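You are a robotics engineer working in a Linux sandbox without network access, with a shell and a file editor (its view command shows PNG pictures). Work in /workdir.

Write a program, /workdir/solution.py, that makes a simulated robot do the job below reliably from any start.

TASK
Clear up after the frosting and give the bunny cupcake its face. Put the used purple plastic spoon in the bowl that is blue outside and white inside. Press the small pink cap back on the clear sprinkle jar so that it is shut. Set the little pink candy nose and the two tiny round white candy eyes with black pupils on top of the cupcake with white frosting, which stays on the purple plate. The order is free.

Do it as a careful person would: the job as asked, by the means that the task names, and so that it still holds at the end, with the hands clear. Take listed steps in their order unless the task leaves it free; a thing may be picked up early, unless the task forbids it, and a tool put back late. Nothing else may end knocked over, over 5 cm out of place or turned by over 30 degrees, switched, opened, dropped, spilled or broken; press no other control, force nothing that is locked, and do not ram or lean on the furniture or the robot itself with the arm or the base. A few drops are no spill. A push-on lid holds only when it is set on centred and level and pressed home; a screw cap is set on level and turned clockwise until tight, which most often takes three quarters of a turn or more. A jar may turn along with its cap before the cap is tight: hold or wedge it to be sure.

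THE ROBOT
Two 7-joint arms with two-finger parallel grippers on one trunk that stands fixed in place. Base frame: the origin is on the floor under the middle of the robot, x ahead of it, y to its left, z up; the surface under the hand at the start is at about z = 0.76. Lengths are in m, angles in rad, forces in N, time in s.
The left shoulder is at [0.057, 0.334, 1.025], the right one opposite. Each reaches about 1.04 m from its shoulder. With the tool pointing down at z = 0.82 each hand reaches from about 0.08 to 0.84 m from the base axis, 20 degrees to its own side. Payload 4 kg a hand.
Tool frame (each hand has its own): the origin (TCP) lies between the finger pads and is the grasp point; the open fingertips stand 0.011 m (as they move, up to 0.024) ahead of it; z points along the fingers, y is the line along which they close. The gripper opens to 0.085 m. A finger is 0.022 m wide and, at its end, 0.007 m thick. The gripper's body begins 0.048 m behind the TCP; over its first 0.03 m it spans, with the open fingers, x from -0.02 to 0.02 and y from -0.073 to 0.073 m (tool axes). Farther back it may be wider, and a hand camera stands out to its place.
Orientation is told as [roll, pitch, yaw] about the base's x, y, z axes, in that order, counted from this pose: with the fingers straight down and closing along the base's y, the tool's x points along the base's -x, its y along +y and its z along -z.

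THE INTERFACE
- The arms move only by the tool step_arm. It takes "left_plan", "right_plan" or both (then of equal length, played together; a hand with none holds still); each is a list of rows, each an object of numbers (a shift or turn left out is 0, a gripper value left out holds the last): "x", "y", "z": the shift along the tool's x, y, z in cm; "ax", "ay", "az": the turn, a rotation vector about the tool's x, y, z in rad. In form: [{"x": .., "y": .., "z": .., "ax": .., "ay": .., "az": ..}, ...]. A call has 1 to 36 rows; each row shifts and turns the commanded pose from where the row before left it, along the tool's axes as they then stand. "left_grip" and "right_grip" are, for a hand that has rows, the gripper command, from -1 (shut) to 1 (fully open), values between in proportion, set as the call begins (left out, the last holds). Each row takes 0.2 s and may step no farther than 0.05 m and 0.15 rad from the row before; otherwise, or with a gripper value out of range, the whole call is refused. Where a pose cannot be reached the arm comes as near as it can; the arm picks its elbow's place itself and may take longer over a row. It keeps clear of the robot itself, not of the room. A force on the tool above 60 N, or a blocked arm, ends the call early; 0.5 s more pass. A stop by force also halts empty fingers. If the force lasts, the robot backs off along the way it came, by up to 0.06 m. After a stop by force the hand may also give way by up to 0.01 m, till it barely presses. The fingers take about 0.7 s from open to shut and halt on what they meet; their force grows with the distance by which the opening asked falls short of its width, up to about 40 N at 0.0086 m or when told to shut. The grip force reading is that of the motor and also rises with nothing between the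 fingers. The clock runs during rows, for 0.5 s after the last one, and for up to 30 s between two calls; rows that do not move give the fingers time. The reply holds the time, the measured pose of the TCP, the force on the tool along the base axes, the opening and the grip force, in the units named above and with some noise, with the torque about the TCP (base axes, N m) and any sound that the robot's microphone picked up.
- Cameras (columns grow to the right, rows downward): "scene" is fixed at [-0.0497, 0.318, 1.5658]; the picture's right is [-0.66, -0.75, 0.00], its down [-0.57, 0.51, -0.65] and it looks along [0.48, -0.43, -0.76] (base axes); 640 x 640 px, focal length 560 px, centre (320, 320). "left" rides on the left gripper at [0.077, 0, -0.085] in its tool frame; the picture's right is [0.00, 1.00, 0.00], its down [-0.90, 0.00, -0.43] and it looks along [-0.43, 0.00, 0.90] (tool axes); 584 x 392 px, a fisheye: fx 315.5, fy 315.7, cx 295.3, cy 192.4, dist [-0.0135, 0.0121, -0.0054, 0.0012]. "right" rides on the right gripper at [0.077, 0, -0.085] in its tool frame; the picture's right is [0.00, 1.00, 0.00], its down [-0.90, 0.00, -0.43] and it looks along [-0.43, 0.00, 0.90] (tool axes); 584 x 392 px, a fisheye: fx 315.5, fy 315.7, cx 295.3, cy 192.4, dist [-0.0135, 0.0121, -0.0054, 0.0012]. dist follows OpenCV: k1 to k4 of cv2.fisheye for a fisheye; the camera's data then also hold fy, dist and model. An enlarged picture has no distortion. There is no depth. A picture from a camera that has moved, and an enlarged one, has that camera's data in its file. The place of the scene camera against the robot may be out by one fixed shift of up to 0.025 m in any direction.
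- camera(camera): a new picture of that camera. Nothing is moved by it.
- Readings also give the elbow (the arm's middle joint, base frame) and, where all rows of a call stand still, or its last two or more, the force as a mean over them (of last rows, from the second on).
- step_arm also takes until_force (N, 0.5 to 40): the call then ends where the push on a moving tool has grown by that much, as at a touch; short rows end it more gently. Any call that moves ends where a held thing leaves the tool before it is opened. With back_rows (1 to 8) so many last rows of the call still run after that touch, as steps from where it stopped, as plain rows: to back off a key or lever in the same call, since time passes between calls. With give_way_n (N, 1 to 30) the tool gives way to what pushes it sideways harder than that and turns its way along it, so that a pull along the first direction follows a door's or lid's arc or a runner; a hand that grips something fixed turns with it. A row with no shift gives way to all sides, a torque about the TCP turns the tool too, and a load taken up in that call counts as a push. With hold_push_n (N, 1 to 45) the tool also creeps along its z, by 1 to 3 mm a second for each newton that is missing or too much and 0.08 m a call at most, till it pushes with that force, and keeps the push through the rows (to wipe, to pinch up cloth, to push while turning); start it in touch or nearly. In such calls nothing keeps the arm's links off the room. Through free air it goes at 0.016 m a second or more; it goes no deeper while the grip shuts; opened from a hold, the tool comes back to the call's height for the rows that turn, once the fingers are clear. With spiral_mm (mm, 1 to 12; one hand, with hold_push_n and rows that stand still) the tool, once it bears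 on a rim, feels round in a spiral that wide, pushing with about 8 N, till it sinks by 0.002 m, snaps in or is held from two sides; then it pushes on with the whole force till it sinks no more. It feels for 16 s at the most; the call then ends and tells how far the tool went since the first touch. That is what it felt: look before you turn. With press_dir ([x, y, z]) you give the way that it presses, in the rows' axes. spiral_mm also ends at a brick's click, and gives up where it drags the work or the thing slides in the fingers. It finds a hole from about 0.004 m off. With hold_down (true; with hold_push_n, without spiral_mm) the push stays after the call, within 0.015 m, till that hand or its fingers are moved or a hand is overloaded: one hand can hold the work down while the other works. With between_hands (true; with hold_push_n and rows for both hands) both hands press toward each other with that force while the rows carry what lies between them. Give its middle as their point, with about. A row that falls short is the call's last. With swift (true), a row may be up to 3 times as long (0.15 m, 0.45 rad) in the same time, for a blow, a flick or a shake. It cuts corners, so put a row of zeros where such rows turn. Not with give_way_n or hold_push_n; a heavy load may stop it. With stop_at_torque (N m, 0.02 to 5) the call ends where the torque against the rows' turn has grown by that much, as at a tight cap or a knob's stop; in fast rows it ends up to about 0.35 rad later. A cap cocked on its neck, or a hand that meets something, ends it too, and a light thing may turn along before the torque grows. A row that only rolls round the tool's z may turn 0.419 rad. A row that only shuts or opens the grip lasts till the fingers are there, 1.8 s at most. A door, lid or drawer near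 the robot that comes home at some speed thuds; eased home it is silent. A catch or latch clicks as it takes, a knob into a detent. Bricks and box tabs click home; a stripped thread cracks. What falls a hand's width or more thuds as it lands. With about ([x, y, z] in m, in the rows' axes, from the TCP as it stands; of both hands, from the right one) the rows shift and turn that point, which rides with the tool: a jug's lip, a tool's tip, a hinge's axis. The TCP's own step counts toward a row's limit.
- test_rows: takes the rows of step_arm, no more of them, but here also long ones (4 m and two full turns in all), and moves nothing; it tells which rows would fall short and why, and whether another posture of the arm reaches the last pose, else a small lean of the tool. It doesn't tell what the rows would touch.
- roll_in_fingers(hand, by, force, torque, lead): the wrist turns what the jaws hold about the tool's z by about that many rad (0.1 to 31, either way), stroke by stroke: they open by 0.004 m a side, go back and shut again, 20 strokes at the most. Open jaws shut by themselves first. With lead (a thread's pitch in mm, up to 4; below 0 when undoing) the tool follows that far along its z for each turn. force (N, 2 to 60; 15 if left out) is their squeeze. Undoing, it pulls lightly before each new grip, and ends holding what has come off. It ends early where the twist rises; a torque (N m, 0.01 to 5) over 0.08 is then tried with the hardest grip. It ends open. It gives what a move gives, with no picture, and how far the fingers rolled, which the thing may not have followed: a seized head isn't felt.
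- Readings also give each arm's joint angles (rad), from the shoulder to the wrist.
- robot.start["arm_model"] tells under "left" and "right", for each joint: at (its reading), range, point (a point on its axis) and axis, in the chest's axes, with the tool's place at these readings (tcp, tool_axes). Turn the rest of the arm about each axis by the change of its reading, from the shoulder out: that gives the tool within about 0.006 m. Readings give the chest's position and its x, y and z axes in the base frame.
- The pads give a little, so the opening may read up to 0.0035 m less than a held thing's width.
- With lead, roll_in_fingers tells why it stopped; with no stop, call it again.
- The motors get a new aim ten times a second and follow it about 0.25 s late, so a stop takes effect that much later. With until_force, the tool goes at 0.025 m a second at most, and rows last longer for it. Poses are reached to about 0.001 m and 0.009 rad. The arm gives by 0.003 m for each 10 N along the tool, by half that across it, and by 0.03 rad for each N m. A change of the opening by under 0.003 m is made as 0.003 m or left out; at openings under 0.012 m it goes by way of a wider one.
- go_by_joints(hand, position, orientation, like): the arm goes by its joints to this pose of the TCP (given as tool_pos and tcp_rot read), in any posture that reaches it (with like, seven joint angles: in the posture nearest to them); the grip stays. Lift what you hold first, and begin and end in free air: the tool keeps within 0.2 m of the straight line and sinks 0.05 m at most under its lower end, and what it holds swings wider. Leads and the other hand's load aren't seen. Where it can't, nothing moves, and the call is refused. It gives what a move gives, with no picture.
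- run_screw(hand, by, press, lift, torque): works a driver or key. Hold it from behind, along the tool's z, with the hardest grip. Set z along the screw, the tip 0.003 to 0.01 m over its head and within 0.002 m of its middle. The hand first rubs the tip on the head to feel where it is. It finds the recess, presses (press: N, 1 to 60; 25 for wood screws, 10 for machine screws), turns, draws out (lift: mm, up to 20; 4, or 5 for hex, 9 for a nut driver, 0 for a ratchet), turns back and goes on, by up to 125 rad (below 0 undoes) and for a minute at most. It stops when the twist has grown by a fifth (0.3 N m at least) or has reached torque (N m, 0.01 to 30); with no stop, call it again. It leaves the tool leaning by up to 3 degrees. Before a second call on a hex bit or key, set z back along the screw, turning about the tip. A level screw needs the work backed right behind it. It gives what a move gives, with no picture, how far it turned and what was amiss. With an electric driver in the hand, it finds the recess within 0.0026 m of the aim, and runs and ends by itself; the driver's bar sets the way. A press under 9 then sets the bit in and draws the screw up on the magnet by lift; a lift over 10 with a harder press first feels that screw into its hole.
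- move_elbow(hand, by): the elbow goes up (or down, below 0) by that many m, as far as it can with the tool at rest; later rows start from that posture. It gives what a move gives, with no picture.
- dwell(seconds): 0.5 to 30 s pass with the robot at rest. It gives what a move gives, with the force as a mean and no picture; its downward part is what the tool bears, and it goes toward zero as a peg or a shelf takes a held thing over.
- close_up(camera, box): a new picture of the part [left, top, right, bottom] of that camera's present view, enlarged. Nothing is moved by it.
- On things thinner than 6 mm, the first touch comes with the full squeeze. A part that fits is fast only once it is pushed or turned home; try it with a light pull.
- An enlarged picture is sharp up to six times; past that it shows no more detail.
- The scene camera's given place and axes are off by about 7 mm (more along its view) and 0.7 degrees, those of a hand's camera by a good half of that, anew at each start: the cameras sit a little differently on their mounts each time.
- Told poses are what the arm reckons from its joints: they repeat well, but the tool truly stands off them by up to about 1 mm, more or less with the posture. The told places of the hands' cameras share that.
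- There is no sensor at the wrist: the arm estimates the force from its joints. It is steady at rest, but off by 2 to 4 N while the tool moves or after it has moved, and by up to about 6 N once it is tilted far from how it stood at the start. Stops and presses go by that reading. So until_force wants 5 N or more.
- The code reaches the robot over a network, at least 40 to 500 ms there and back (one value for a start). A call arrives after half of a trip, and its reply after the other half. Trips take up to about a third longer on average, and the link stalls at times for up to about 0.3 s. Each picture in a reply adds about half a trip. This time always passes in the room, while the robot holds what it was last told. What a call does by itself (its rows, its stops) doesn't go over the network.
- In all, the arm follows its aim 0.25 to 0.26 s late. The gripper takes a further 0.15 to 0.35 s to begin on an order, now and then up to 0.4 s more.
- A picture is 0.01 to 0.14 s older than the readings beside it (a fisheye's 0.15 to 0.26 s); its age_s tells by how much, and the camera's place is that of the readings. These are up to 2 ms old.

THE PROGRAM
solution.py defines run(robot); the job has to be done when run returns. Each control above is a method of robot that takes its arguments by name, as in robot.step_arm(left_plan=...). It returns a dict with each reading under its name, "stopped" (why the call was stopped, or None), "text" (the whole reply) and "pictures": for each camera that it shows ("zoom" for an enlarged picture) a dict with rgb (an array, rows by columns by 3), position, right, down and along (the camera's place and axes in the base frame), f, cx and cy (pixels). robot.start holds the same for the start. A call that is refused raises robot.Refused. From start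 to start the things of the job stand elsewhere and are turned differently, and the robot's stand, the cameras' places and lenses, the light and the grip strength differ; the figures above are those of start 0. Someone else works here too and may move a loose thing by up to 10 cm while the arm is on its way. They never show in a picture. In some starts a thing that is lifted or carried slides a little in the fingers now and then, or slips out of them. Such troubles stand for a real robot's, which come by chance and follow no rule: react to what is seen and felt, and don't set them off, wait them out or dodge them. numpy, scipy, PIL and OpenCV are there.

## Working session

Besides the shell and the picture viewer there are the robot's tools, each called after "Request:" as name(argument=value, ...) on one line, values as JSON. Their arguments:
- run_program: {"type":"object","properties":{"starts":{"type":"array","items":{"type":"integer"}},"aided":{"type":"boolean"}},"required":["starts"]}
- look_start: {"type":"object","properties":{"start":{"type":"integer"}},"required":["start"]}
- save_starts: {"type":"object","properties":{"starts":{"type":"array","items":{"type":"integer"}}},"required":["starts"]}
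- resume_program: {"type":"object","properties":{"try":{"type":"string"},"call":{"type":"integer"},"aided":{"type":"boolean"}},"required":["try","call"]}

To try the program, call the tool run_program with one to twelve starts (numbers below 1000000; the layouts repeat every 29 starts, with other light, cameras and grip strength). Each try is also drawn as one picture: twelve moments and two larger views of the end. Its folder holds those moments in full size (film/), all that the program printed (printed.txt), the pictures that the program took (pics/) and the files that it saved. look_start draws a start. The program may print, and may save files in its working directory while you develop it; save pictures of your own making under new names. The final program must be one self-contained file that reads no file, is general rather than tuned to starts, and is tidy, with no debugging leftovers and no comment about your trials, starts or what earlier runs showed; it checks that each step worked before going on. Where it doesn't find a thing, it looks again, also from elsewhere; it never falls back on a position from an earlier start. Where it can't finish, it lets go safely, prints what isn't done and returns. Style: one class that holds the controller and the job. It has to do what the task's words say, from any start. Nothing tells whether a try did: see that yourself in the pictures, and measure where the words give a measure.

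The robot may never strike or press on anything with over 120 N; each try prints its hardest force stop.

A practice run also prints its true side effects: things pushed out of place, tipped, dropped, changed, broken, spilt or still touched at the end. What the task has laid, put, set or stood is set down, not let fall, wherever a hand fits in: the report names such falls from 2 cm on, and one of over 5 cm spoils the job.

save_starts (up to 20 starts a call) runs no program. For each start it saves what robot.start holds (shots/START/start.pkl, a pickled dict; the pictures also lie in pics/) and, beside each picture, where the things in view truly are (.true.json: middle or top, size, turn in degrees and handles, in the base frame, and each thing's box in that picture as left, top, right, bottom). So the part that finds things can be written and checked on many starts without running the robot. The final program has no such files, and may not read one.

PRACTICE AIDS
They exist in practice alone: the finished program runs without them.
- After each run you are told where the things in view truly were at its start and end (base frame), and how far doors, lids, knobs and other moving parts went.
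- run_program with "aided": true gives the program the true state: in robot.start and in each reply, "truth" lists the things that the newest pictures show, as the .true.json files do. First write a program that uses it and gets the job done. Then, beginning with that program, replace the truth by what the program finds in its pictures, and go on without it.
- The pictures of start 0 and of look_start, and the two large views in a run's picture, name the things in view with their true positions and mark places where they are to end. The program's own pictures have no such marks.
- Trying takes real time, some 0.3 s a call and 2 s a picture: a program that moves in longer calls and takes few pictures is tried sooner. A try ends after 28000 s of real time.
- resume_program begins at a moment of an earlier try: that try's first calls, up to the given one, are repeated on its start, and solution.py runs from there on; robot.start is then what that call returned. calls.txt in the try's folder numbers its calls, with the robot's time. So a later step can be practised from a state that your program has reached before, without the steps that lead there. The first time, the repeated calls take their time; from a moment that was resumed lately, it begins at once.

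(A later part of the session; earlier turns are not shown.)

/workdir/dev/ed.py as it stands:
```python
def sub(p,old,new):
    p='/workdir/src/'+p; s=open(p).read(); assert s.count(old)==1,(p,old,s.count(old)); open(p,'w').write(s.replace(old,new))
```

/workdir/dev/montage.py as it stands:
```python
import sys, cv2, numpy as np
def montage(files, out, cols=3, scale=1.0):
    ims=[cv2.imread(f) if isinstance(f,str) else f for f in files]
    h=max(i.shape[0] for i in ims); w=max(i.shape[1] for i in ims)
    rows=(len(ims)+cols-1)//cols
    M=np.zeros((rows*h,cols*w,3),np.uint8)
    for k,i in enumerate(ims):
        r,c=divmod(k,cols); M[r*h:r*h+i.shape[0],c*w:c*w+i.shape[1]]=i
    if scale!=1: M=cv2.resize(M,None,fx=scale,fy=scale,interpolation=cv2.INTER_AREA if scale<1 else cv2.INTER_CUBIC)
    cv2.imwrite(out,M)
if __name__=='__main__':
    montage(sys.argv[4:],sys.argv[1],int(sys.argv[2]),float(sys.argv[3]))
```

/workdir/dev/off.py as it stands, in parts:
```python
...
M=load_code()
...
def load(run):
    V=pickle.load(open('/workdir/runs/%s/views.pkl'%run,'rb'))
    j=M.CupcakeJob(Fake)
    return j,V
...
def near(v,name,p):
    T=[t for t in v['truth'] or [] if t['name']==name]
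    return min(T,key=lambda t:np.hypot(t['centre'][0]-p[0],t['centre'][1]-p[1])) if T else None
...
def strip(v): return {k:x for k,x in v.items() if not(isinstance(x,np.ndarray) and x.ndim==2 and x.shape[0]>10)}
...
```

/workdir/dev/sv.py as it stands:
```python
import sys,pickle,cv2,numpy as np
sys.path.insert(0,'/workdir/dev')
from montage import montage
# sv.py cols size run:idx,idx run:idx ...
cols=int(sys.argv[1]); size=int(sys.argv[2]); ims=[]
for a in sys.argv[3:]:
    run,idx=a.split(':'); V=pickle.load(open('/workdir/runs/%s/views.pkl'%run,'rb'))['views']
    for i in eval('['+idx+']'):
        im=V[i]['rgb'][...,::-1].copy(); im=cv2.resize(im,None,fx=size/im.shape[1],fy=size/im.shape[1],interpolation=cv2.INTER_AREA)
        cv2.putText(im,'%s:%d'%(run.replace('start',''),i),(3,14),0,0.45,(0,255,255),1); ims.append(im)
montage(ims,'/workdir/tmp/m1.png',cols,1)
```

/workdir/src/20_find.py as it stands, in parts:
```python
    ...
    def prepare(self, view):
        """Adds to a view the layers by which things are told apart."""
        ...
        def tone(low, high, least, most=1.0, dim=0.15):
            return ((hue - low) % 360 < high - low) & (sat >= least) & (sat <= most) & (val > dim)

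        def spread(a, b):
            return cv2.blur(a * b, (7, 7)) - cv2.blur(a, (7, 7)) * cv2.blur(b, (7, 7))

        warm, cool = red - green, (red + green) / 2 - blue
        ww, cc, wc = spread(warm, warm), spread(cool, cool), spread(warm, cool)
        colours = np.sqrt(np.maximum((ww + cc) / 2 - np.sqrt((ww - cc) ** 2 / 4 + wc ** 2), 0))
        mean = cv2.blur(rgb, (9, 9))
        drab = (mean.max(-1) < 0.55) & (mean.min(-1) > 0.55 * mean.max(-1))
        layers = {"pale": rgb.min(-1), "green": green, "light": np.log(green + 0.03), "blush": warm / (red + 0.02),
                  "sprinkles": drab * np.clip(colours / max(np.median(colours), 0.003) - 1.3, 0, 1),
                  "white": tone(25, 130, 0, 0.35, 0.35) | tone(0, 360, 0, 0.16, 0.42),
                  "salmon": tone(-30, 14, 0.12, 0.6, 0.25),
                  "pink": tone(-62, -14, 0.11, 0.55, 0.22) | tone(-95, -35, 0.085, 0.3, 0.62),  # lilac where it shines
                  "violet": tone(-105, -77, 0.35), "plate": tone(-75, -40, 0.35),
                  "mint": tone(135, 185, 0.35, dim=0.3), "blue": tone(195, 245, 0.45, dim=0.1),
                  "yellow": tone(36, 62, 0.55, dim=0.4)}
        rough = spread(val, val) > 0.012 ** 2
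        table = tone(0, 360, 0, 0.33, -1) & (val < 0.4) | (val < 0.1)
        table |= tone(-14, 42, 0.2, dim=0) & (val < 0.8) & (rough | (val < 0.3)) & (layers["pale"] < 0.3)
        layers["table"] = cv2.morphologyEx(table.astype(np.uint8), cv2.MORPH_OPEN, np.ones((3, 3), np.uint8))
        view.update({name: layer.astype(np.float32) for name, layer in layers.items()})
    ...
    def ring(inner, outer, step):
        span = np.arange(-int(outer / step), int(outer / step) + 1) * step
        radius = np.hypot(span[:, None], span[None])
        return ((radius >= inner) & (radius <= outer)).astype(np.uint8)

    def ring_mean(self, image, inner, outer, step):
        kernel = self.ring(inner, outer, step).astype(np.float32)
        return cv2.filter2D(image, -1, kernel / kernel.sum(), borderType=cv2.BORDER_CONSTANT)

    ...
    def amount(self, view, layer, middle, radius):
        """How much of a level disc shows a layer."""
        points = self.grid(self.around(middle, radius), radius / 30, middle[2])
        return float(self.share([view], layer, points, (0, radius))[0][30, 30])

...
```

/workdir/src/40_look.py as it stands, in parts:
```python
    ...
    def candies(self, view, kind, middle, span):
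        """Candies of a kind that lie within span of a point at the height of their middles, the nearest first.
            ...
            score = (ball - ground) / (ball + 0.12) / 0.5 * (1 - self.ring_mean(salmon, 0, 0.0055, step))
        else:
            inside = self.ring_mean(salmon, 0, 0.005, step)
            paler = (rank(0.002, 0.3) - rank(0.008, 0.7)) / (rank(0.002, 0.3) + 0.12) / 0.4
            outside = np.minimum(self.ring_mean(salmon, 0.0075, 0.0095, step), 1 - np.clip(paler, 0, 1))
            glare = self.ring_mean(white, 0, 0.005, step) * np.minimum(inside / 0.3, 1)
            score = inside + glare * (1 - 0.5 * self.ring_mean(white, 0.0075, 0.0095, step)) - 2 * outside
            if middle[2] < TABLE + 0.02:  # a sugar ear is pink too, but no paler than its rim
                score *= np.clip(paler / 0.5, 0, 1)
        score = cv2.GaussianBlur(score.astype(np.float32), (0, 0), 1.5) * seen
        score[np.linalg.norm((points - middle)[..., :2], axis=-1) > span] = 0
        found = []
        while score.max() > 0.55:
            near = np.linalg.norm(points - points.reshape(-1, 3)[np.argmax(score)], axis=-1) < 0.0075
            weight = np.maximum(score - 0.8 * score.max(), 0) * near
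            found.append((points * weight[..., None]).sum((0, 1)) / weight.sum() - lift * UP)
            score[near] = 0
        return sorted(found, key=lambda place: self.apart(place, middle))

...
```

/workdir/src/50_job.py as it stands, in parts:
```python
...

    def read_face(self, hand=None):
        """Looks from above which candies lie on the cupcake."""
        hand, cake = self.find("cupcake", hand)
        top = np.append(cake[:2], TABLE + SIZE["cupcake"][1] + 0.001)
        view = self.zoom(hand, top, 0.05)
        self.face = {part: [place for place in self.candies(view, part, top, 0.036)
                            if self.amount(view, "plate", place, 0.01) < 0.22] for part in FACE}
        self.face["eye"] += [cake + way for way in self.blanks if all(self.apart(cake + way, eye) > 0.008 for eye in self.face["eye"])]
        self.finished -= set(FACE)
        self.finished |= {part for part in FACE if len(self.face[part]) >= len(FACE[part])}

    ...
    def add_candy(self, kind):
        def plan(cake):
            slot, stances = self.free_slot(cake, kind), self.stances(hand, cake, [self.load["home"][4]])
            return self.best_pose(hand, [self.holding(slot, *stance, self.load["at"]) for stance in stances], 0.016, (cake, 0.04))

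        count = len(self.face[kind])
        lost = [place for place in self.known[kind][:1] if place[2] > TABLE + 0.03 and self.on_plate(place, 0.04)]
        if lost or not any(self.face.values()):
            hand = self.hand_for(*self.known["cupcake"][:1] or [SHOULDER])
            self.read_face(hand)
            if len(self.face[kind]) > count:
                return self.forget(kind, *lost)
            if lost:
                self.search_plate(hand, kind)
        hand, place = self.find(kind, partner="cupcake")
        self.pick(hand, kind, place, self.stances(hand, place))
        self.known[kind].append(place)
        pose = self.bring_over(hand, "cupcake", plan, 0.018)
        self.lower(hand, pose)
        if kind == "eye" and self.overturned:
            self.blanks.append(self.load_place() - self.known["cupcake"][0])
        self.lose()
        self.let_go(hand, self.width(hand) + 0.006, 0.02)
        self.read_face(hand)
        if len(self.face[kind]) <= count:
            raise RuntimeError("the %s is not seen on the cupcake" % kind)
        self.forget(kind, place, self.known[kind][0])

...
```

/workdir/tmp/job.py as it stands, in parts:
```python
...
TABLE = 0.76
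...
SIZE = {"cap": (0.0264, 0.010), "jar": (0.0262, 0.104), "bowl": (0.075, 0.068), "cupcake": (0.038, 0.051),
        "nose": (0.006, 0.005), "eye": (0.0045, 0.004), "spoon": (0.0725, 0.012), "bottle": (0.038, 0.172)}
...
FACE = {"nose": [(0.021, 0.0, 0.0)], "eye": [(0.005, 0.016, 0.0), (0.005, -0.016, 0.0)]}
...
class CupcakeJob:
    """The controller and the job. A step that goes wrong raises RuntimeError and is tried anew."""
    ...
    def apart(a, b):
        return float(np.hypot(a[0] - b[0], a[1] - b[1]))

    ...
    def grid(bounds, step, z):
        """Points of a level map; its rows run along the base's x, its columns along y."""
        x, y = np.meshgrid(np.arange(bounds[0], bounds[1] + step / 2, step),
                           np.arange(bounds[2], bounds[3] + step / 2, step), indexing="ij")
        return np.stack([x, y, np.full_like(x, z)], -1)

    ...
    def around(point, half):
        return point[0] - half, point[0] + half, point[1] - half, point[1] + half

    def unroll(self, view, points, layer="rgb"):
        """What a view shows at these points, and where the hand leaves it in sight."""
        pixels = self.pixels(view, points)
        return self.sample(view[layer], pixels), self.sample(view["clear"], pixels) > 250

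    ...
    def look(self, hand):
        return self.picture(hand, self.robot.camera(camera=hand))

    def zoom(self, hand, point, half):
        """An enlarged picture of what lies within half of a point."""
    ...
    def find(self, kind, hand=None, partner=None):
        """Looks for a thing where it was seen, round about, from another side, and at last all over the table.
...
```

```bash
cd /workdir/dev; cat t_nose.py; echo ------; cat t_face.py; echo ------; cat t_nose2.py; echo -----; cat off.py; echo ----; cat sum.py; echo ----; cat wrap.py; echo; python3 sum.py 031
```

```text
from off import *
import os
ims=[]
for run in sys.argv[1:]:
    D=pickle.load(open('/workdir/runs/%s/views.pkl'%run,'rb'))
    j=M.CupcakeJob(Fake); j.mount,j.gain=D['mount'],D['gain']; n=0
    for i,v in enumerate(D['views']):
        if v['tag'].endswith('read_face') and 'dist' not in v:
            cake=near(v,'frosted cupcake',[0,0]); t=near(v,'candy nose',[0,0])
            if t is None or t['centre'][2]<0.8 or n>=2: continue
            n+=1
            v=j.prepare(dict(v)); c=np.array(t['centre'])
            f=j.candies(v,'nose',np.append(cake['centre'][:2],0.812),0.036)
            rgb,_=j.unroll(v,j.grid(j.around(c,0.016),0.00016,c[2]))
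            mid=np.median(rgb[85:115,85:115].reshape(-1,3),0)*j.gain[v['hand']]/255
            hsv=cv2.cvtColor(np.float32([[np.minimum(mid,j.gain[v['hand']].min())]]),cv2.COLOR_RGB2HSV)[0,0]
            print(run,i,len(f),np.round(hsv,2),np.median(rgb[85:115,85:115].reshape(-1,3),0),np.round(j.gain[v['hand']],2),[round(j.amount(v,'plate',p,0.01),2) for p in f])
            im=np.ascontiguousarray(rgb[...,::-1]); cv2.putText(im,'%s:%d %d'%(run[9:],i,len(f)),(2,14),0,0.5,(255,0,0),1); ims.append(im)
while len(ims)%6: ims.append(0*ims[0])
cv2.imwrite('/workdir/tmp/m1.png',np.vstack([np.hstack(ims[k:k+6]) for k in range(0,len(ims),6)]))
------
from off import *
import os
names={'nose':'candy nose','eye':'candy eye'}
for run in sys.argv[1:]:
    f='/workdir/runs/%s/views.pkl'%run
    if not os.path.exists(f): continue
    D=pickle.load(open(f,'rb'))
    if not isinstance(D,dict) or 'gain' not in D: continue
    j=M.CupcakeJob(Fake); j.mount,j.gain=D['mount'],D['gain']
    for i,v in enumerate(D['views']):
        if v['tag'].endswith('read_face') and 'dist' not in v:
            cake=near(v,'frosted cupcake',[0,0])
            if cake is None: continue
            v=j.prepare(dict(v))
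            top=np.append(cake['centre'][:2],M.TABLE+0.052)
            out=[]
            for part in names:
                for p in j.candies(v,part,top,0.036):
                    t=near(v,names[part],p)
                    pts=j.grid(j.around(p,0.015),0.0005,p[2])
                    w=j.share([v],'white',pts,(0.0075,0.0095))[0][30,30]
                    out.append('%s z%.3f d%.0f off%.0f plate %.2f white %.2f'%(part,t['centre'][2] if t else 0,1000*j.apart(t['centre'],p) if t else -1,1000*j.apart(p,top),j.amount(v,'plate',p,0.01),w))
            print(run,i,' | '.join(out))
------
from off import *
ims=[]
for run in sys.argv[1:]:
    D=pickle.load(open('/workdir/runs/%s/views.pkl'%run,'rb'))
    j=M.CupcakeJob(Fake); j.mount,j.gain=D['mount'],D['gain']; n=0; last=None
    for i,v in enumerate(D['views']):
        t=near(v,'candy nose',[0,0])
        if v['tag'].endswith('measure') and 'dist' not in v and t and t['centre'][2]<0.77 and n<12 and 'add_candy' in v['tag']:
            c=np.array(t['centre']); v=j.prepare(dict(v))
            rgb,seen=j.unroll(v,j.grid(j.around(c,0.016),0.00016,c[2]))
            if not seen[100,100]: continue
            n+=1
            f=j.candies(v,'nose',np.append(c[:2],0.7625),0.012)
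            mid=np.median(rgb[85:115,85:115].reshape(-1,3),0)*j.gain[v['hand']]/255
            hsv=cv2.cvtColor(np.float32([[np.minimum(mid,j.gain[v['hand']].min())]]),cv2.COLOR_RGB2HSV)[0,0]
            print(run,i,len(f),j.fit,np.round(hsv,2),np.median(rgb[85:115,85:115].reshape(-1,3),0),c,t.get('tilt'))
            im=np.ascontiguousarray(rgb[...,::-1]); cv2.putText(im,'%s:%d %d'%(run[9:],i,len(f)),(2,14),0,0.5,(255,255,0),1); ims.append(im)
while len(ims)%6: ims.append(0*ims[0])
cv2.imwrite('/workdir/tmp/m1.png',np.vstack([np.hstack(ims[k:k+6]) for k in range(0,len(ims),6)]))
-----
import sys,pickle,glob,time,importlib.util,numpy as np,cv2
sys.path.insert(0,'/workdir/dev')
from montage import montage
def load_code():
    src=''.join(open(f).read() for f in sorted(glob.glob('/workdir/src/[0-8]*.py')))
    src=src.replace('        while score.max() > 0.5','        self.fit=[round(float(score.max()),2)]\n        while score.max() > 0.5')
    open('/workdir/tmp/job.py','w').write(src)
    spec=importlib.util.spec_from_file_location('job','/workdir/tmp/job.py'); m=importlib.util.module_from_spec(spec); spec.loader.exec_module(m); return m
M=load_code()
class Fake: 
    start=pickle.load(open('/workdir/shots/0/start.pkl','rb'))
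RUNS=['005_start29','005_start3','005_start12']+['011_start%d'%i for i in (31,4,34,35,7,11,42,44)]
def load(run):
    V=pickle.load(open('/workdir/runs/%s/views.pkl'%run,'rb'))
    j=M.CupcakeJob(Fake)
    return j,V
def truth(V,name):
    out=[]
    for v in V:
        for t in v.get('truth') or []:
            if t['name']==name and all(np.linalg.norm(np.array(t['centre'])-o['centre'])>0.004 for o in out): out.append(t)
    return out
def ready(run):
    j,V=load(run); j.mount=pickle.load(open('/workdir/tmp/cal.pkl','rb'))[run]
    S=[v for v in V if v['tag']=='survey' or (run.startswith('005') and 'dist' in v and v['hand']!='scene')]
    for v in S:
        v['clear']=j.clear_mask(v)
        if hasattr(j,'prepare'): j.prepare(v)
    j.views=S
    return j,S,V
def job_of(run):
    D=pickle.load(open('/workdir/runs/%s/views.pkl'%run,'rb')); j=M.CupcakeJob(Fake)
    j.mount=D['mount']; j.middle=D['middle']; j.known=D['known']; j.votes=D['votes']
    return j,D['views']
def near(v,name,p):
    T=[t for t in v['truth'] or [] if t['name']==name]
    return min(T,key=lambda t:np.hypot(t['centre'][0]-p[0],t['centre'][1]-p[1])) if T else None
def draw(j,v,im,pts,col=(0,255,0)):
    for p in j.pixels(v,np.asarray(pts).reshape(-1,3)): cv2.circle(im,(int(p[0]*16),int(p[1]*16)),14,col,-1,cv2.LINE_AA,4)

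def strip(v): return {k:x for k,x in v.items() if not(isinstance(x,np.ndarray) and x.ndim==2 and x.shape[0]>10)}
def dataset(name):
    """calibrated job + views; the first ten (or tagged) are the survey"""
    import os
    f='/workdir/tmp/ds_%s.pkl'%name
    j=M.CupcakeJob(Fake)
    if not os.path.exists(f):
        D=pickle.load(open('/workdir/runs/%s/views.pkl'%name,'rb'))
        if isinstance(D,dict) and 'gain' in D: j.mount,j.gain,V=D['mount'],D['gain'],D['views']; S=list(range(10))
        else:
            V=D['views'] if isinstance(D,dict) else [v for v in D if v['hand']!='scene']
            S=list(range(10)) if isinstance(D,dict) else [i for i,v in enumerate(V) if v['tag']=='survey' or (name.startswith('005') and 'dist' in v)]
            for v in V: v['position']=v['tool'][0]+j.axes(v)@j.lens[v['hand']]['from_tcp']
            j.calibrate([j.prepare(V[i]) for i in S])
        pickle.dump((j.mount,j.gain,[strip(v) for v in V],S),open(f,'wb'))
    j.mount,j.gain,V,S=pickle.load(open(f,'rb'))
    return j,[V[i] for i in S],V
ALL=RUNS+['013_start%d'%s for s in (1,29,4,13)]
----
import sys,glob,re,pickle,numpy as np
for d in sorted(glob.glob('/workdir/runs/%s_start*'%sys.argv[1]),key=lambda d:int(d.split('start')[1])):
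    L=[l.strip() for l in open(d+'/log.txt')]
    g=[l.split()[3] for l in L if l.startswith('> grasp')]
    snap=[re.search(r'F \[[^]]*\]',l).group(0) for l in L if 'heard: snap' in l]
    heard=[l.split()[0]+' '+l[l.index('heard'):][:40] for l in L if 'heard' in l and 'snap' not in l]
    print(d.split('/')[-1],'grasps',{k:g.count(k) for k in dict.fromkeys(g)},'surveys',sum(l.startswith('> survey') for l in L),'peers',sum(l.startswith('> peer') for l in L),snap,heard,[l.split()[4] for l in L if l.startswith('< stow')])
----


# ======== development wrapper
import pickle, time, traceback
NAMES={'cap':'jar cap','jar':'sprinkle jar','bowl':'cereal bowl','cupcake':'frosted cupcake','nose':'candy nose','eye':'candy eye','spoon':'plastic spoon'}
def fmt(x):
    if isinstance(x,np.ndarray): return '['+' '.join('%.4f'%v for v in x.ravel()[:6])+']'
    if isinstance(x,(float,np.floating)): return '%.4f'%x
    if isinstance(x,dict): return '{..}'
    if isinstance(x,(list,tuple)): return '('+', '.join(fmt(v) for v in x[:4])+(' ..' if len(x)>4 else '')+')'
    return str(x)
class Spy:
    def __init__(s,robot):
        s.r=robot; s.start=robot.start if 'left' in (robot.start.get('pictures') or {}) and 'right' in robot.start['pictures'] else dict(robot.start,pictures={h:robot.camera(camera=h)['pictures'][h] for h in HANDS}); s.Refused=robot.Refused; s.n=0; s.f=open('log.txt','w'); s.truth=robot.start.get('truth'); s.depth=0; s.seen={}
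    def log(s,*a): print('  '*s.depth+' '.join(fmt(x) for x in a),file=s.f,flush=True)
    def __getattr__(s,name):
        def call(**k):
            s.n+=1
            rep=getattr(s.r,name)(**k)
            if rep.get('pictures') and rep.get('truth') is not None: s.truth=rep['truth']
            if 'left_tool_pos' in rep:
                extra=[l[:110] for l in rep['text'].split('\n') if not l.startswith(('left_','right_','chest','time_s','truth','left joints','right joints'))]
                for h in HANDS:
                    if h+'_plan' in k or k.get('hand')==h:
                        s.log('#%d'%s.n,h[0],'t%.1f'%rep['time_s'],'n%d'%len(k.get(h+'_plan',[])),np.array(rep[h+'_tool_pos']),'F',rep[h+'_force'].__repr__(),'w',rep[h+'_width'],'g%.1f'%rep[h+'_grasp_force'],*extra)
            return rep
        return call
class Dev(CupcakeJob):
    views=[]
    def picture(self,hand,reply):
        v=super().picture(hand,reply)
        keep={k:x for k,x in v.items() if not(isinstance(x,np.ndarray) and x.ndim==2 and x.shape[0]>10)}
        keep.update(truth=reply.get('truth'),call=self.robot.n,tag='/'.join(self.stack),load=dict(self.load) if self.load else None)
        self.views.append(keep); self.robot.log('#%d'%self.robot.n,'VIEW',len(self.views)-1)
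        return v
    def true(self,kind,p):
        T=[t for t in self.robot.truth or [] if t['name']==NAMES.get(kind,'candy eye')]
        if not T or p is None: return ''
        t=min(T,key=lambda t:self.apart(t['centre'],p))
        return 'ERR[%s] mm %s z %.3f tilt %s'%(kind,np.round((np.array(p[:2])-t['centre'][:2])*1000,1),t['centre'][2],t.get('tilt'))
def spy(name,after=None):
    base=getattr(CupcakeJob,name)
    def f(self,*a,**k):
        r=self.robot; name in ('fit_edges','best_pose','amount','measure_jar','measure_cap','candies') or r.log('>',name,*[x for x in a if not isinstance(x,dict) and not callable(x) and not(isinstance(x,list) and len(x)>4)]); r.depth+=1; self.stack.append(name); t=time.process_time()
        try: out=base(self,*a,**k)
        except Exception as e:
            r.log('!!',type(e).__name__,str(e)[:150]); raise
        finally: r.depth-=1; self.stack.pop()
        if after: r.log('<',name,out,*after(self,out,*a),'cpu%.1f'%(time.process_time()-t))
        return out
    setattr(Dev,name,f)
Dev.stack=[]
for n in ('find','pick','put_back','recover','set_cap','press_cap','shut_jar','add_candy','lose','let_go','hook_cap','search_plate','uncover','peer','grasp','turn_cap_over','swivel','bring_over','check_load'):
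    if hasattr(CupcakeJob,n): spy(n)
spy('survey',lambda s,o:['middle',s.middle['left'],s.middle['right']]+['\n      %s %s %s'%(k,fmt(v),'') for k,v in s.known.items()])
spy('measure',lambda s,o,h,kind,*a:[s.true(kind,o)])
spy('measure_jar',lambda s,o,*a:[s.true('jar',o)])
spy('measure_cap',lambda s,o,*a:[s.true('cap',o)])
spy('candies',lambda s,o,v,kind,*a:[s.true(kind,p) for p in o])
spy('read_face',lambda s,o,*a:[{k:len(v) for k,v in s.face.items()}.__repr__()])
spy('stow_spoon')
spy('amount',lambda s,o,*a:[])
spy('fit_edges',lambda s,o,*a:[])
spy('best_pose',lambda s,o,*a:[])
def run(robot):
    job=Dev(Spy(robot))
    try: MAIN(job)
    except Exception: print('CRASH',traceback.format_exc().strip().split('\n')[-1]); job.robot.log(traceback.format_exc())
    finally:
        pickle.dump(dict(views=job.views,mount=job.mount,gain=job.gain,middle=job.middle,known=job.known,votes=job.votes),open('views.pkl','wb'))
def MAIN(job): job.run()

031_start70 grasps {'cap': 1, 'nose': 1, 'eye': 4, 'spoon': 1} surveys 1 peers 20 ['F [-2.4, 1.7, 17.9]'] [] []
031_start71 grasps {'cap': 1, 'nose': 1, 'eye': 2, 'spoon': 1} surveys 1 peers 12 ['F [-1.4, -1.1, 19.7]'] [] []
031_start72 grasps {'cap': 2, 'nose': 1, 'eye': 2, 'spoon': 1} surveys 1 peers 15 ['F [-2.4, -0.1, 18.4]'] [] []
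031_start73 grasps {'cap': 1, 'nose': 1, 'eye': 3, 'spoon': 1} surveys 1 peers 14 ['F [-4.1, 1.8, 20.9]'] [] []
031_start74 grasps {'cap': 1, 'nose': 1, 'eye': 2, 'spoon': 1} surveys 5 peers 18 ['F [-1.0, 0.3, 12.7]'] [] []
031_start75 grasps {'cap': 1, 'nose': 1, 'eye': 3, 'spoon': 1} surveys 6 peers 48 ['F [-2.4, 1.1, 20.7]'] [] []
031_start76 grasps {'cap': 2, 'nose': 1, 'eye': 3, 'spoon': 1} surveys 1 peers 15 ['F [-4.2, -0.4, 23.1]'] [] []
031_start91 grasps {'cap': 1, 'nose': 1, 'eye': 2, 'spoon': 1} surveys 1 peers 14 ['F [-4.2, 1.0, 18.0]'] [] []
031_start99 grasps {'cap': 2, 'nose': 1, 'eye': 2, 'spoon': 1} surveys 5 peers 48 ['F [-1.6, 1.1, 16.5]'] [] []
031_start103 grasps {'cap': 1, 'nose': 1, 'eye': 3, 'spoon': 1} surveys 5 peers 15 ['F [-4.1, 2.2, 18.2]'] [] []
031_start1172 grasps {'cap': 4, 'nose': 1, 'eye': 7, 'spoon': 1} surveys 5 peers 56 ['F [-3.5, -3.0, 1.3]'] [] []
031_start1178 grasps {'cap': 1, 'nose': 1, 'eye': 4, 'spoon': 1} surveys 1 peers 22 ['F [-3.1, 2.0, 13.6]'] [] []
```

```bash
cd /workdir; ls runs | wc -l; ls runs | tail -40; nproc; free -g
```

```text
105
026_start6
027_start10
027_start11
027_start12
027_start14
027_start15
027_start16
027_start17
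027_start18
027_start5
027_start7
027_start9
028_start11
028_start14
029_start58
029_start59
029_start60
029_start61
029_start62
029_start63
029_start64
029_start65
029_start66
029_start67
029_start68
029_start69
030_start63
030_start69
031_start103
031_start1172
031_start1178
031_start70
031_start71
031_start72
031_start73
031_start74
031_start75
031_start76
031_start91
031_start99
2
               total        used        free      shared  buff/cache   available
Mem:               3           0           2           0           1           3
Swap:              0           0           0
```

```bash
cd /workdir/dev; python3 t_nose.py 031_start{70,71,72,73,74,75,76,91,103,1172,1178} 029_start{58,59,60,61,62,63,64}
```

```text
031_start70 29 1 [3.5595e+02 2.8000e-01 8.5000e-01] [244. 155. 139.] [0.89 1.   1.15] [-0.0]
031_start70 37 1 [3.5557e+02 2.7000e-01 8.8000e-01] [254. 165. 148.] [0.89 1.   1.15] [-0.0]
031_start71 29 1 [3.5884e+02 3.0000e-01 9.2000e-01] [252. 163. 152.] [0.93 1.   1.08] [-0.0]
031_start71 36 1 [3.5662e+02 1.7000e-01 9.4000e-01] [254. 201. 188.] [0.95 0.99 1.07] [-0.0]
031_start72 37 0 [3.e+02 9.e-02 9.e-01] [255. 214. 203.] [0.9  0.98 1.15] []
031_start72 39 1 [3.4698e+02 2.9000e-01 8.8000e-01] [250. 162. 150.] [0.9  0.98 1.15] [-0.0]
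031_start73 29 1 [3.25 0.28 0.89] [244. 164. 152.] [0.93 1.01 1.07] [0.0]
031_start73 42 1 [3.5855e+02 2.5000e-01 9.7000e-01] [255. 189. 177.] [0.97 0.98 1.06] [-0.0]
031_start74 30 0 [3.2912e+02 1.1000e-01 8.9000e-01] [255. 205. 188.] [0.89 0.99 1.15] []
031_start74 32 1 [3.3509e+02 1.3000e-01 8.5000e-01] [244. 193. 173.] [0.89 0.98 1.16] [-0.0]
031_start75 70 0 [300.01   0.     0.89] [255. 228. 209.] [0.89 1.   1.15] []
031_start75 72 1 [3.459e+02 1.400e-01 8.400e-01] [241. 185. 168.] [0.89 1.   1.14] [-0.0]
031_start76 37 1 [3.5167e+02 2.0000e-01 8.5000e-01] [243. 176. 156.] [0.9  0.99 1.15] [-0.0]
031_start76 45 1 [3.4618e+02 1.7000e-01 8.0000e-01] [227. 172. 154.] [0.9  0.99 1.15] [-0.0]
031_start91 28 1 [3.5304e+02 2.6000e-01 9.1000e-01] [255. 173. 157.] [0.91 0.99 1.13] [0.06]
031_start91 40 1 [3.4966e+02 1.9000e-01 9.1000e-01] [255. 191. 173.] [0.91 0.99 1.13] [-0.0]
031_start103 29 0 [3.2297e+02 8.0000e-02 8.7000e-01] [255. 204. 183.] [0.87 1.   1.18] []
031_start103 31 1 [3.4529e+02 1.4000e-01 8.4000e-01] [220. 189. 183.] [0.98 0.98 1.05] [0.0]
031_start1172 56 0 [0.  0.  0.9] [255. 253. 228.] [0.9  0.98 1.14] []
031_start1172 58 0 [0.  0.  0.9] [255. 255. 241.] [0.9  0.98 1.14] []
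031_start1178 28 0 [0.   0.   0.89] [255. 255. 254.] [0.89 0.99 1.15] []
031_start1178 30 1 [1.41 0.4  0.82] [234. 128. 108.] [0.89 0.99 1.15] [-0.0]
029_start58 28 1 [359.08   0.37   0.79] [210. 128. 125.] [0.96 1.   1.04] [-0.0]
029_start58 36 1 [3.5827e+02 3.0000e-01 8.4000e-01] [223. 150. 147.] [0.96 1.   1.04] [-0.0]
029_start59 29 1 [3.5672e+02 2.5000e-01 9.2000e-01] [255. 177. 164.] [0.92 1.   1.09] [0.0]
029_start59 41 1 [3.5687e+02 2.6000e-01 9.2000e-01] [255. 176. 163.] [0.92 1.   1.09] [-0.0]
029_start60 28 1 [2.5  0.37 0.81] [235. 135. 112.] [0.88 0.99 1.17] [0.0]
029_start60 35 2 [3.4943e+02 1.8000e-01 8.8000e-01] [255. 187. 165.] [0.88 0.99 1.17] [-0.0, 0.06]
029_start61 28 1 [3.5974e+02 3.0000e-01 8.7000e-01] [252. 155. 136.] [0.88 1.   1.15] [-0.0]
029_start61 35 1 [3.5949e+02 3.1000e-01 8.6000e-01] [247. 149. 131.] [0.88 1.   1.15] [-0.0]
029_start62 28 1 [3.5662e+02 3.2000e-01 7.9000e-01] [214. 137. 131.] [0.94 1.   1.07] [0.0]
029_start62 35 1 [3.5718e+02 3.2000e-01 8.4000e-01] [228. 146. 139.] [0.94 1.   1.07] [0.0]
029_start63 28 1 [3.539e+02 3.400e-01 8.500e-01] [237. 143. 139.] [0.92 1.01 1.09] [-0.0]
029_start63 35 1 [3.5114e+02 3.1000e-01 8.5000e-01] [235. 147. 145.] [0.92 1.01 1.09] [0.0]
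029_start64 35 1 [3.4652e+02 1.7000e-01 8.9000e-01] [255. 189. 169.] [0.89 0.99 1.16] [0.0]
029_start64 42 1 [3.5036e+02 2.2000e-01 8.2000e-01] [236. 166. 148.] [0.89 0.99 1.16] [0.0]
```

View /workdir/tmp/m1.png

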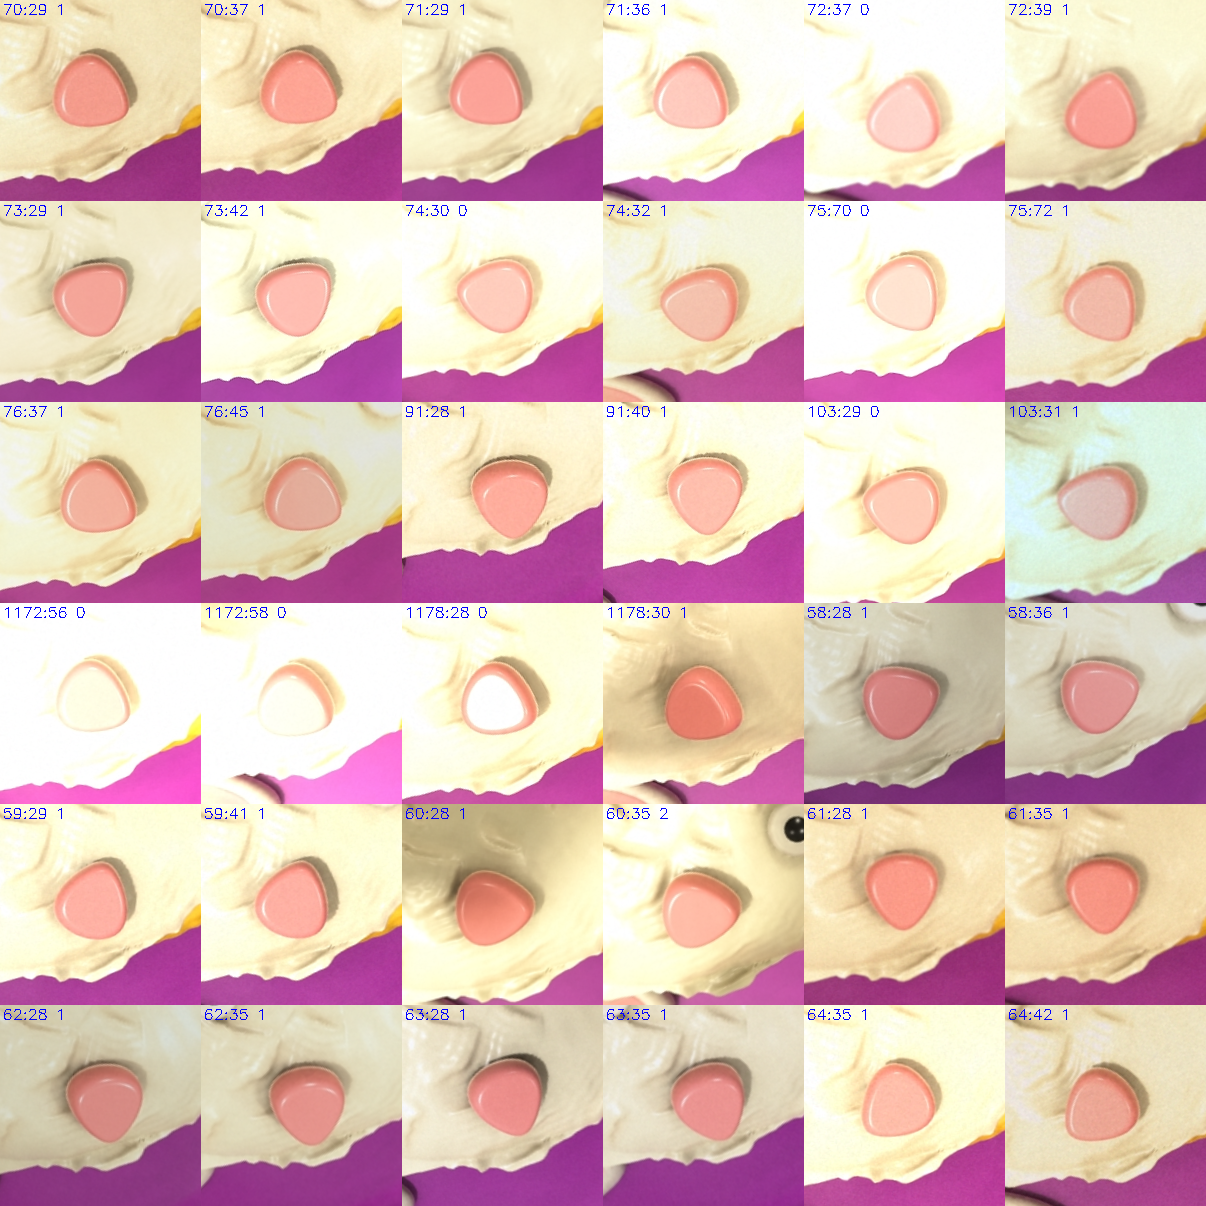

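```bash
cd /workdir/dev; cat > t_rim.py <<'EOF'
from off import *
import os
from scipy import ndimage
runs=[r for r in sorted(os.listdir('/workdir/runs')) if r[:3] in sys.argv[1].split(',')]
rows=[]
for run in runs:
    f='/workdir/runs/%s/views.pkl'%run
    if not os.path.exists(f): continue
    D=pickle.load(open(f,'rb'))
    if not isinstance(D,dict) or 'gain' not in D: continue
    j=M.CupcakeJob(Fake); j.mount,j.gain=D['mount'],D['gain']
    for i,v in enumerate(D['views']):
        if v['tag'].endswith('read_face') and 'dist' not in v:
            cake=near(v,'frosted cupcake',[0,0])
            if cake is None: continue
            rows.append((run,i,strip(v),j.mount,j.gain))
pickle.dump(rows,open('/workdir/tmp/faces.pkl','wb')); print(len(rows))
EOF
python3 t_rim.py 025,026,027,028,029,031; ls -la /workdir/tmp/faces.pkl
```

```text
194
-rw-r--r-- 1 agent agent 199124229 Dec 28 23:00 /workdir/tmp/faces.pkl
```

```bash
cd /workdir/dev; python3 - <<'EOF'
from ed import sub
sub('20_find.py','''                  "salmon": tone(-30, 14, 0.12, 0.6, 0.25),
''','''                  "salmon": tone(-30, 14, 0.12, 0.6, 0.25) | rosy,
''')
sub('20_find.py','''        layers = {"pale"''','''        raw = view["rgb"].astype(np.float32)
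        rosy = (raw[..., 0] > 245) & (raw @ np.float32([1, -2, 1]) > 12) & (raw @ np.float32([1, 2, -3]) > 0)  # overexposed
        layers = {"pale"''')
sub('40_look.py','''                score *= np.clip(paler / 0.5, 0, 1)
''','''                score *= np.clip(paler / 0.5, 0, 1)
            else:  # its flat top may shine as white as the frosting, which leaves a pink rim
                rim = self.ring_mean(cv2.dilate(salmon, self.ring(0, 0.002, step)), 0.0045, 0.006, step)
                score = np.maximum(score, rim - 2 * outside)
''')
EOF
cat > t_rim2.py <<'EOF'
from off import *
rows=pickle.load(open('/workdir/tmp/faces.pkl','rb'))
j=M.CupcakeJob(Fake); names={'nose':'candy nose','eye':'candy eye'}
ims=[]; fits={'nose':[],'eye':[]}
for run,i,v,j.mount,j.gain in rows:
    cake=near(v,'frosted cupcake',[0,0]); v=j.prepare(dict(v)); top=np.append(cake['centre'][:2],M.TABLE+0.052)
    for part in names:
        T=[t for t in v['truth'] if t['name'].startswith(names[part]) or part=='eye' and 'eye' in t['name']]
        T=[t for t in T if 0.8<t['centre'][2]<0.82 and j.apart(t['centre'],top)<0.04]
        F=[p for p in j.candies(v,part,top,0.036) if j.amount(v,'plate',p,0.01)<0.22]
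        miss=[t['centre'] for t in T if not any(j.apart(t['centre'],p)<0.005 for p in F)]
        false=[p for p in F if not any(j.apart(t['centre'],p)<0.005 for t in T)]
        if T: fits[part].append((j.fit[0],run,i))
        for tag,L in (('miss',miss),('false',false)):
            for p in L:
                print(run,i,part,tag,np.round(np.array(p)-top,3),j.fit)
                im=np.ascontiguousarray(j.unroll(v,j.grid(j.around(p,0.016),0.00016,0.812))[0][...,::-1]); cv2.putText(im,'%s:%d %s %s'%(run[9:],i,part,tag),(2,14),0,0.5,(255,0,0),1); ims.append(im)
for p in fits: print(p,len(fits[p]),sorted(fits[p])[:8])
if ims:
    while len(ims)%6: ims.append(0*ims[0])
    cv2.imwrite('/workdir/tmp/m1.png',np.vstack([np.hstack(ims[k:k+6]) for k in range(0,len(ims),6)]))
EOF
python3 t_rim2.py
```

```text
027_start18 37 nose false [ 0.033 -0.014 -0.   ] [1.01]
029_start60 35 nose false [ 0.034 -0.012  0.   ] [1.03]
031_start1172 56 nose miss [ 0.023  0.001 -0.001] [0.52]
nose 136 [(0.52, '031_start1172', 56), (0.62, '031_start1172', 58), (0.63, '031_start1172', 121), (0.85, '031_start74', 51), (0.98, '031_start91', 28), (0.99, '027_start15', 36), (0.99, '027_start15', 55), (1.0, '026_start0', 28)]
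eye 88 [(0.82, '031_start72', 46), (0.86, '028_start14', 37), (0.86, '031_start1172', 121), (0.93, '028_start14', 45), (0.93, '031_start74', 44), (0.94, '031_start75', 82), (0.96, '029_start65', 35), (0.97, '031_start74', 51)]
```

View /workdir/tmp/m1.png

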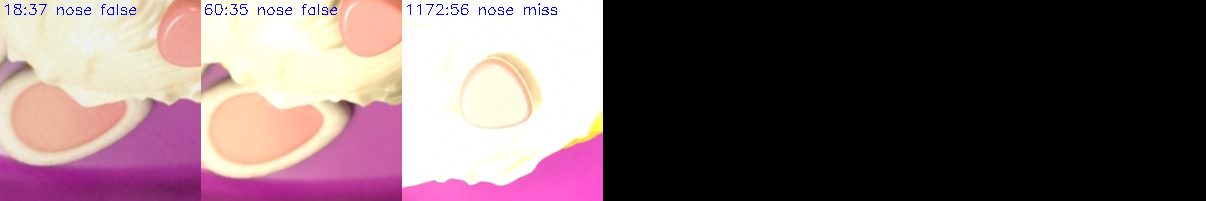

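```bash
cd /workdir/dev; python3 sv.py 3 400 031_start1172:55,56,57,58,59,60 ; cp /workdir/tmp/m1.png /workdir/tmp/m2.png; python3 t_rim2.py >/dev/null
```

```text
(no output)
```

View /workdir/tmp/m2.png

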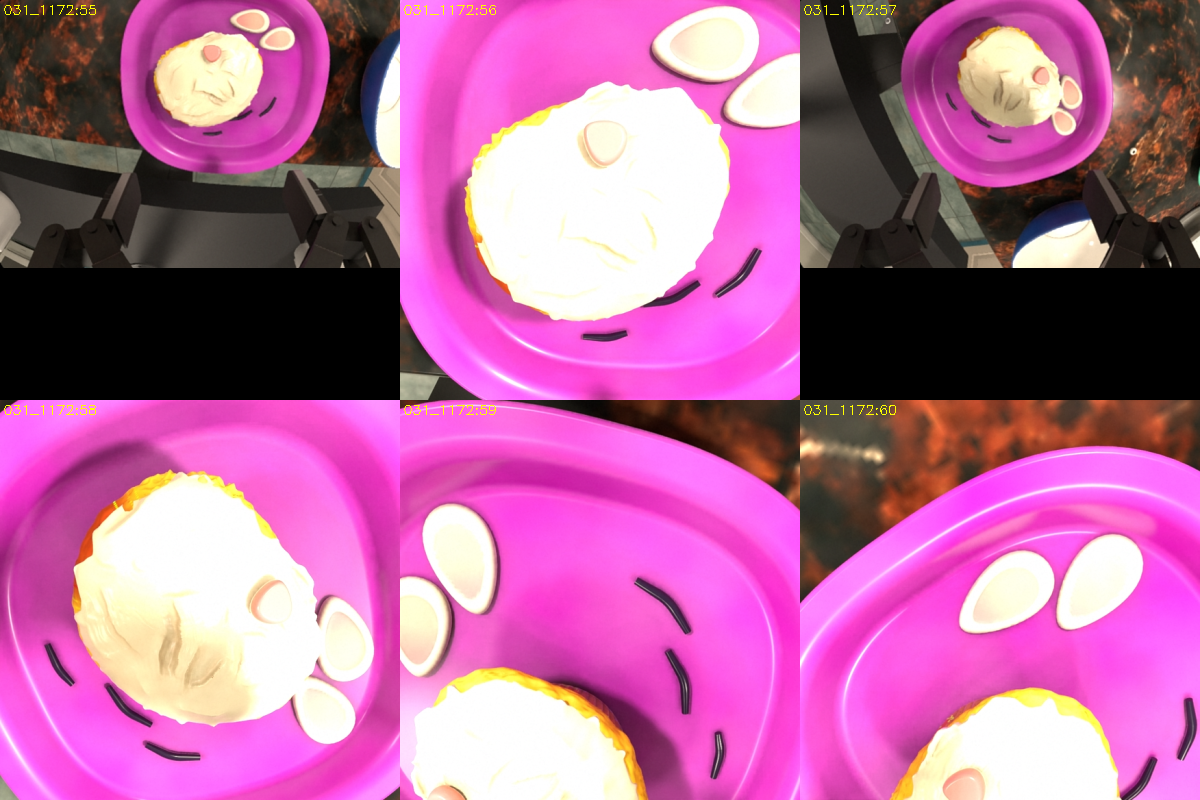

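```bash
cd /workdir/dev; python3 - <<'EOF'
from ed import sub
sub('50_job.py','''    def read_face(self, hand=None):
        """Looks from above which candies lie on the cupcake."""
        hand, cake = self.find("cupcake", hand)
        top = np.append(cake[:2], TABLE + SIZE["cupcake"][1] + 0.001)
        view = self.zoom(hand, top, 0.05)
        self.face = {part: [place for place in self.candies(view, part, top, 0.036)
                            if self.amount(view, "plate", place, 0.01) < 0.22] for part in FACE}
''','''    def on_frosting(self, view, part, cake):
        top = np.append(cake[:2], TABLE + SIZE["cupcake"][1] + 0.001)
        return [place for place in self.candies(view, part, top, 0.036)
                if self.apart(place, top) < 0.031 and self.amount(view, "plate", place, 0.01) < 0.22]

    def read_face(self, hand=None):
        """Looks from above which candies lie on the cupcake, in two pictures that differ in exposure."""
        hand, cake = self.find("cupcake", hand)
        views = self.zoom(hand, cake, 0.05), self.look(hand)
        self.face = {part: max((self.on_frosting(view, part, cake) for view in views), key=len) for part in FACE}
''')
sub('50_job.py','if lost or not any(self.face.values()):','if lost or self.swing or not any(self.face.values()):')
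EOF
cat > t_rim3.py <<'EOF'
from off import *
import os
names={'nose':'candy nose','eye':'candy eye'}
ims=[]; fits={'nose':[],'eye':[]}; n=0
for run in [r for r in sorted(os.listdir('/workdir/runs')) if r[:3] in sys.argv[1].split(',')]:
  f='/workdir/runs/%s/views.pkl'%run
  if not os.path.exists(f): continue
  D=pickle.load(open(f,'rb'))
  if not isinstance(D,dict) or 'gain' not in D: continue
  j=M.CupcakeJob(Fake); j.mount,j.gain=D['mount'],D['gain']
  for i,v in enumerate(D['views']):
    if not('read_face' in v['tag'] and 'dist' in v and 'survey' not in v['tag']) or not v['truth']: continue
    cake=near(v,'frosted cupcake',[0,0])
    if cake is None: continue
    v=j.prepare(dict(v)); top=np.append(cake['centre'][:2],M.TABLE+0.052); n+=1
    for part in names:
        T=[t for t in v['truth'] if t['name'].startswith(names[part]) or part=='eye' and 'eye' in t['name']]
        T=[t for t in T if 0.8<t['centre'][2]<0.82 and j.apart(t['centre'],top)<0.04]
        F=j.on_frosting(v,part,top)
        miss=[t['centre'] for t in T if not any(j.apart(t['centre'],p)<0.005 for p in F)]
        false=[p for p in F if not any(j.apart(t['centre'],p)<0.005 for t in T)]
        if T: fits[part].append((j.fit[0],run,i))
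        for tag,L in (('miss',miss),('false',false)):
            for p in L:
                print(run,i,part,tag,np.round(np.array(p)-top,3),j.fit)
                im=np.ascontiguousarray(j.unroll(v,j.grid(j.around(p,0.016),0.00016,0.812))[0][...,::-1]); cv2.putText(im,'%s:%d %s %s'%(run[9:],i,part,tag),(2,14),0,0.5,(255,0,0),1); ims.append(im)
print(n)
for p in fits: print(p,len(fits[p]),sorted(fits[p])[:8])
if ims:
    while len(ims)%6: ims.append(0*ims[0])
    cv2.imwrite('/workdir/tmp/m1.png',np.vstack([np.hstack(ims[k:k+6]) for k in range(0,len(ims),6)]))
EOF
python3 t_rim3.py 025,026,027,028,029,031
```

```text
028_start14 36 eye miss [0.005 0.017 0.   ] [0.47]
028_start14 44 eye miss [ 0.007 -0.016  0.001] [0.54]
028_start14 44 eye miss [0.005 0.017 0.   ] [0.54]
031_start72 52 eye miss [0.005 0.016 0.   ] [0.74]
031_start75 69 nose miss [ 0.024  0.    -0.002] [0.44]
031_start75 164 nose miss [ 0.024  0.    -0.002] [0.43]
031_start75 164 eye miss [ 0.007 -0.017  0.001] [0.32]
031_start75 164 eye miss [0.008 0.016 0.   ] [0.32]
194
nose 136 [(0.43, '031_start75', 164), (0.44, '031_start75', 69), (0.99, '026_start2', 42), (0.99, '031_start74', 43), (0.99, '031_start91', 27), (0.99, '031_start91', 46), (1.0, '026_start0', 27), (1.0, '026_start0', 34)]
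eye 88 [(0.32, '031_start75', 164), (0.47, '028_start14', 36), (0.54, '028_start14', 44), (0.66, '029_start69', 34), (0.66, '031_start75', 81), (0.69, '031_start72', 45), (0.72, '028_start11', 35), (0.72, '029_start61', 41)]
```

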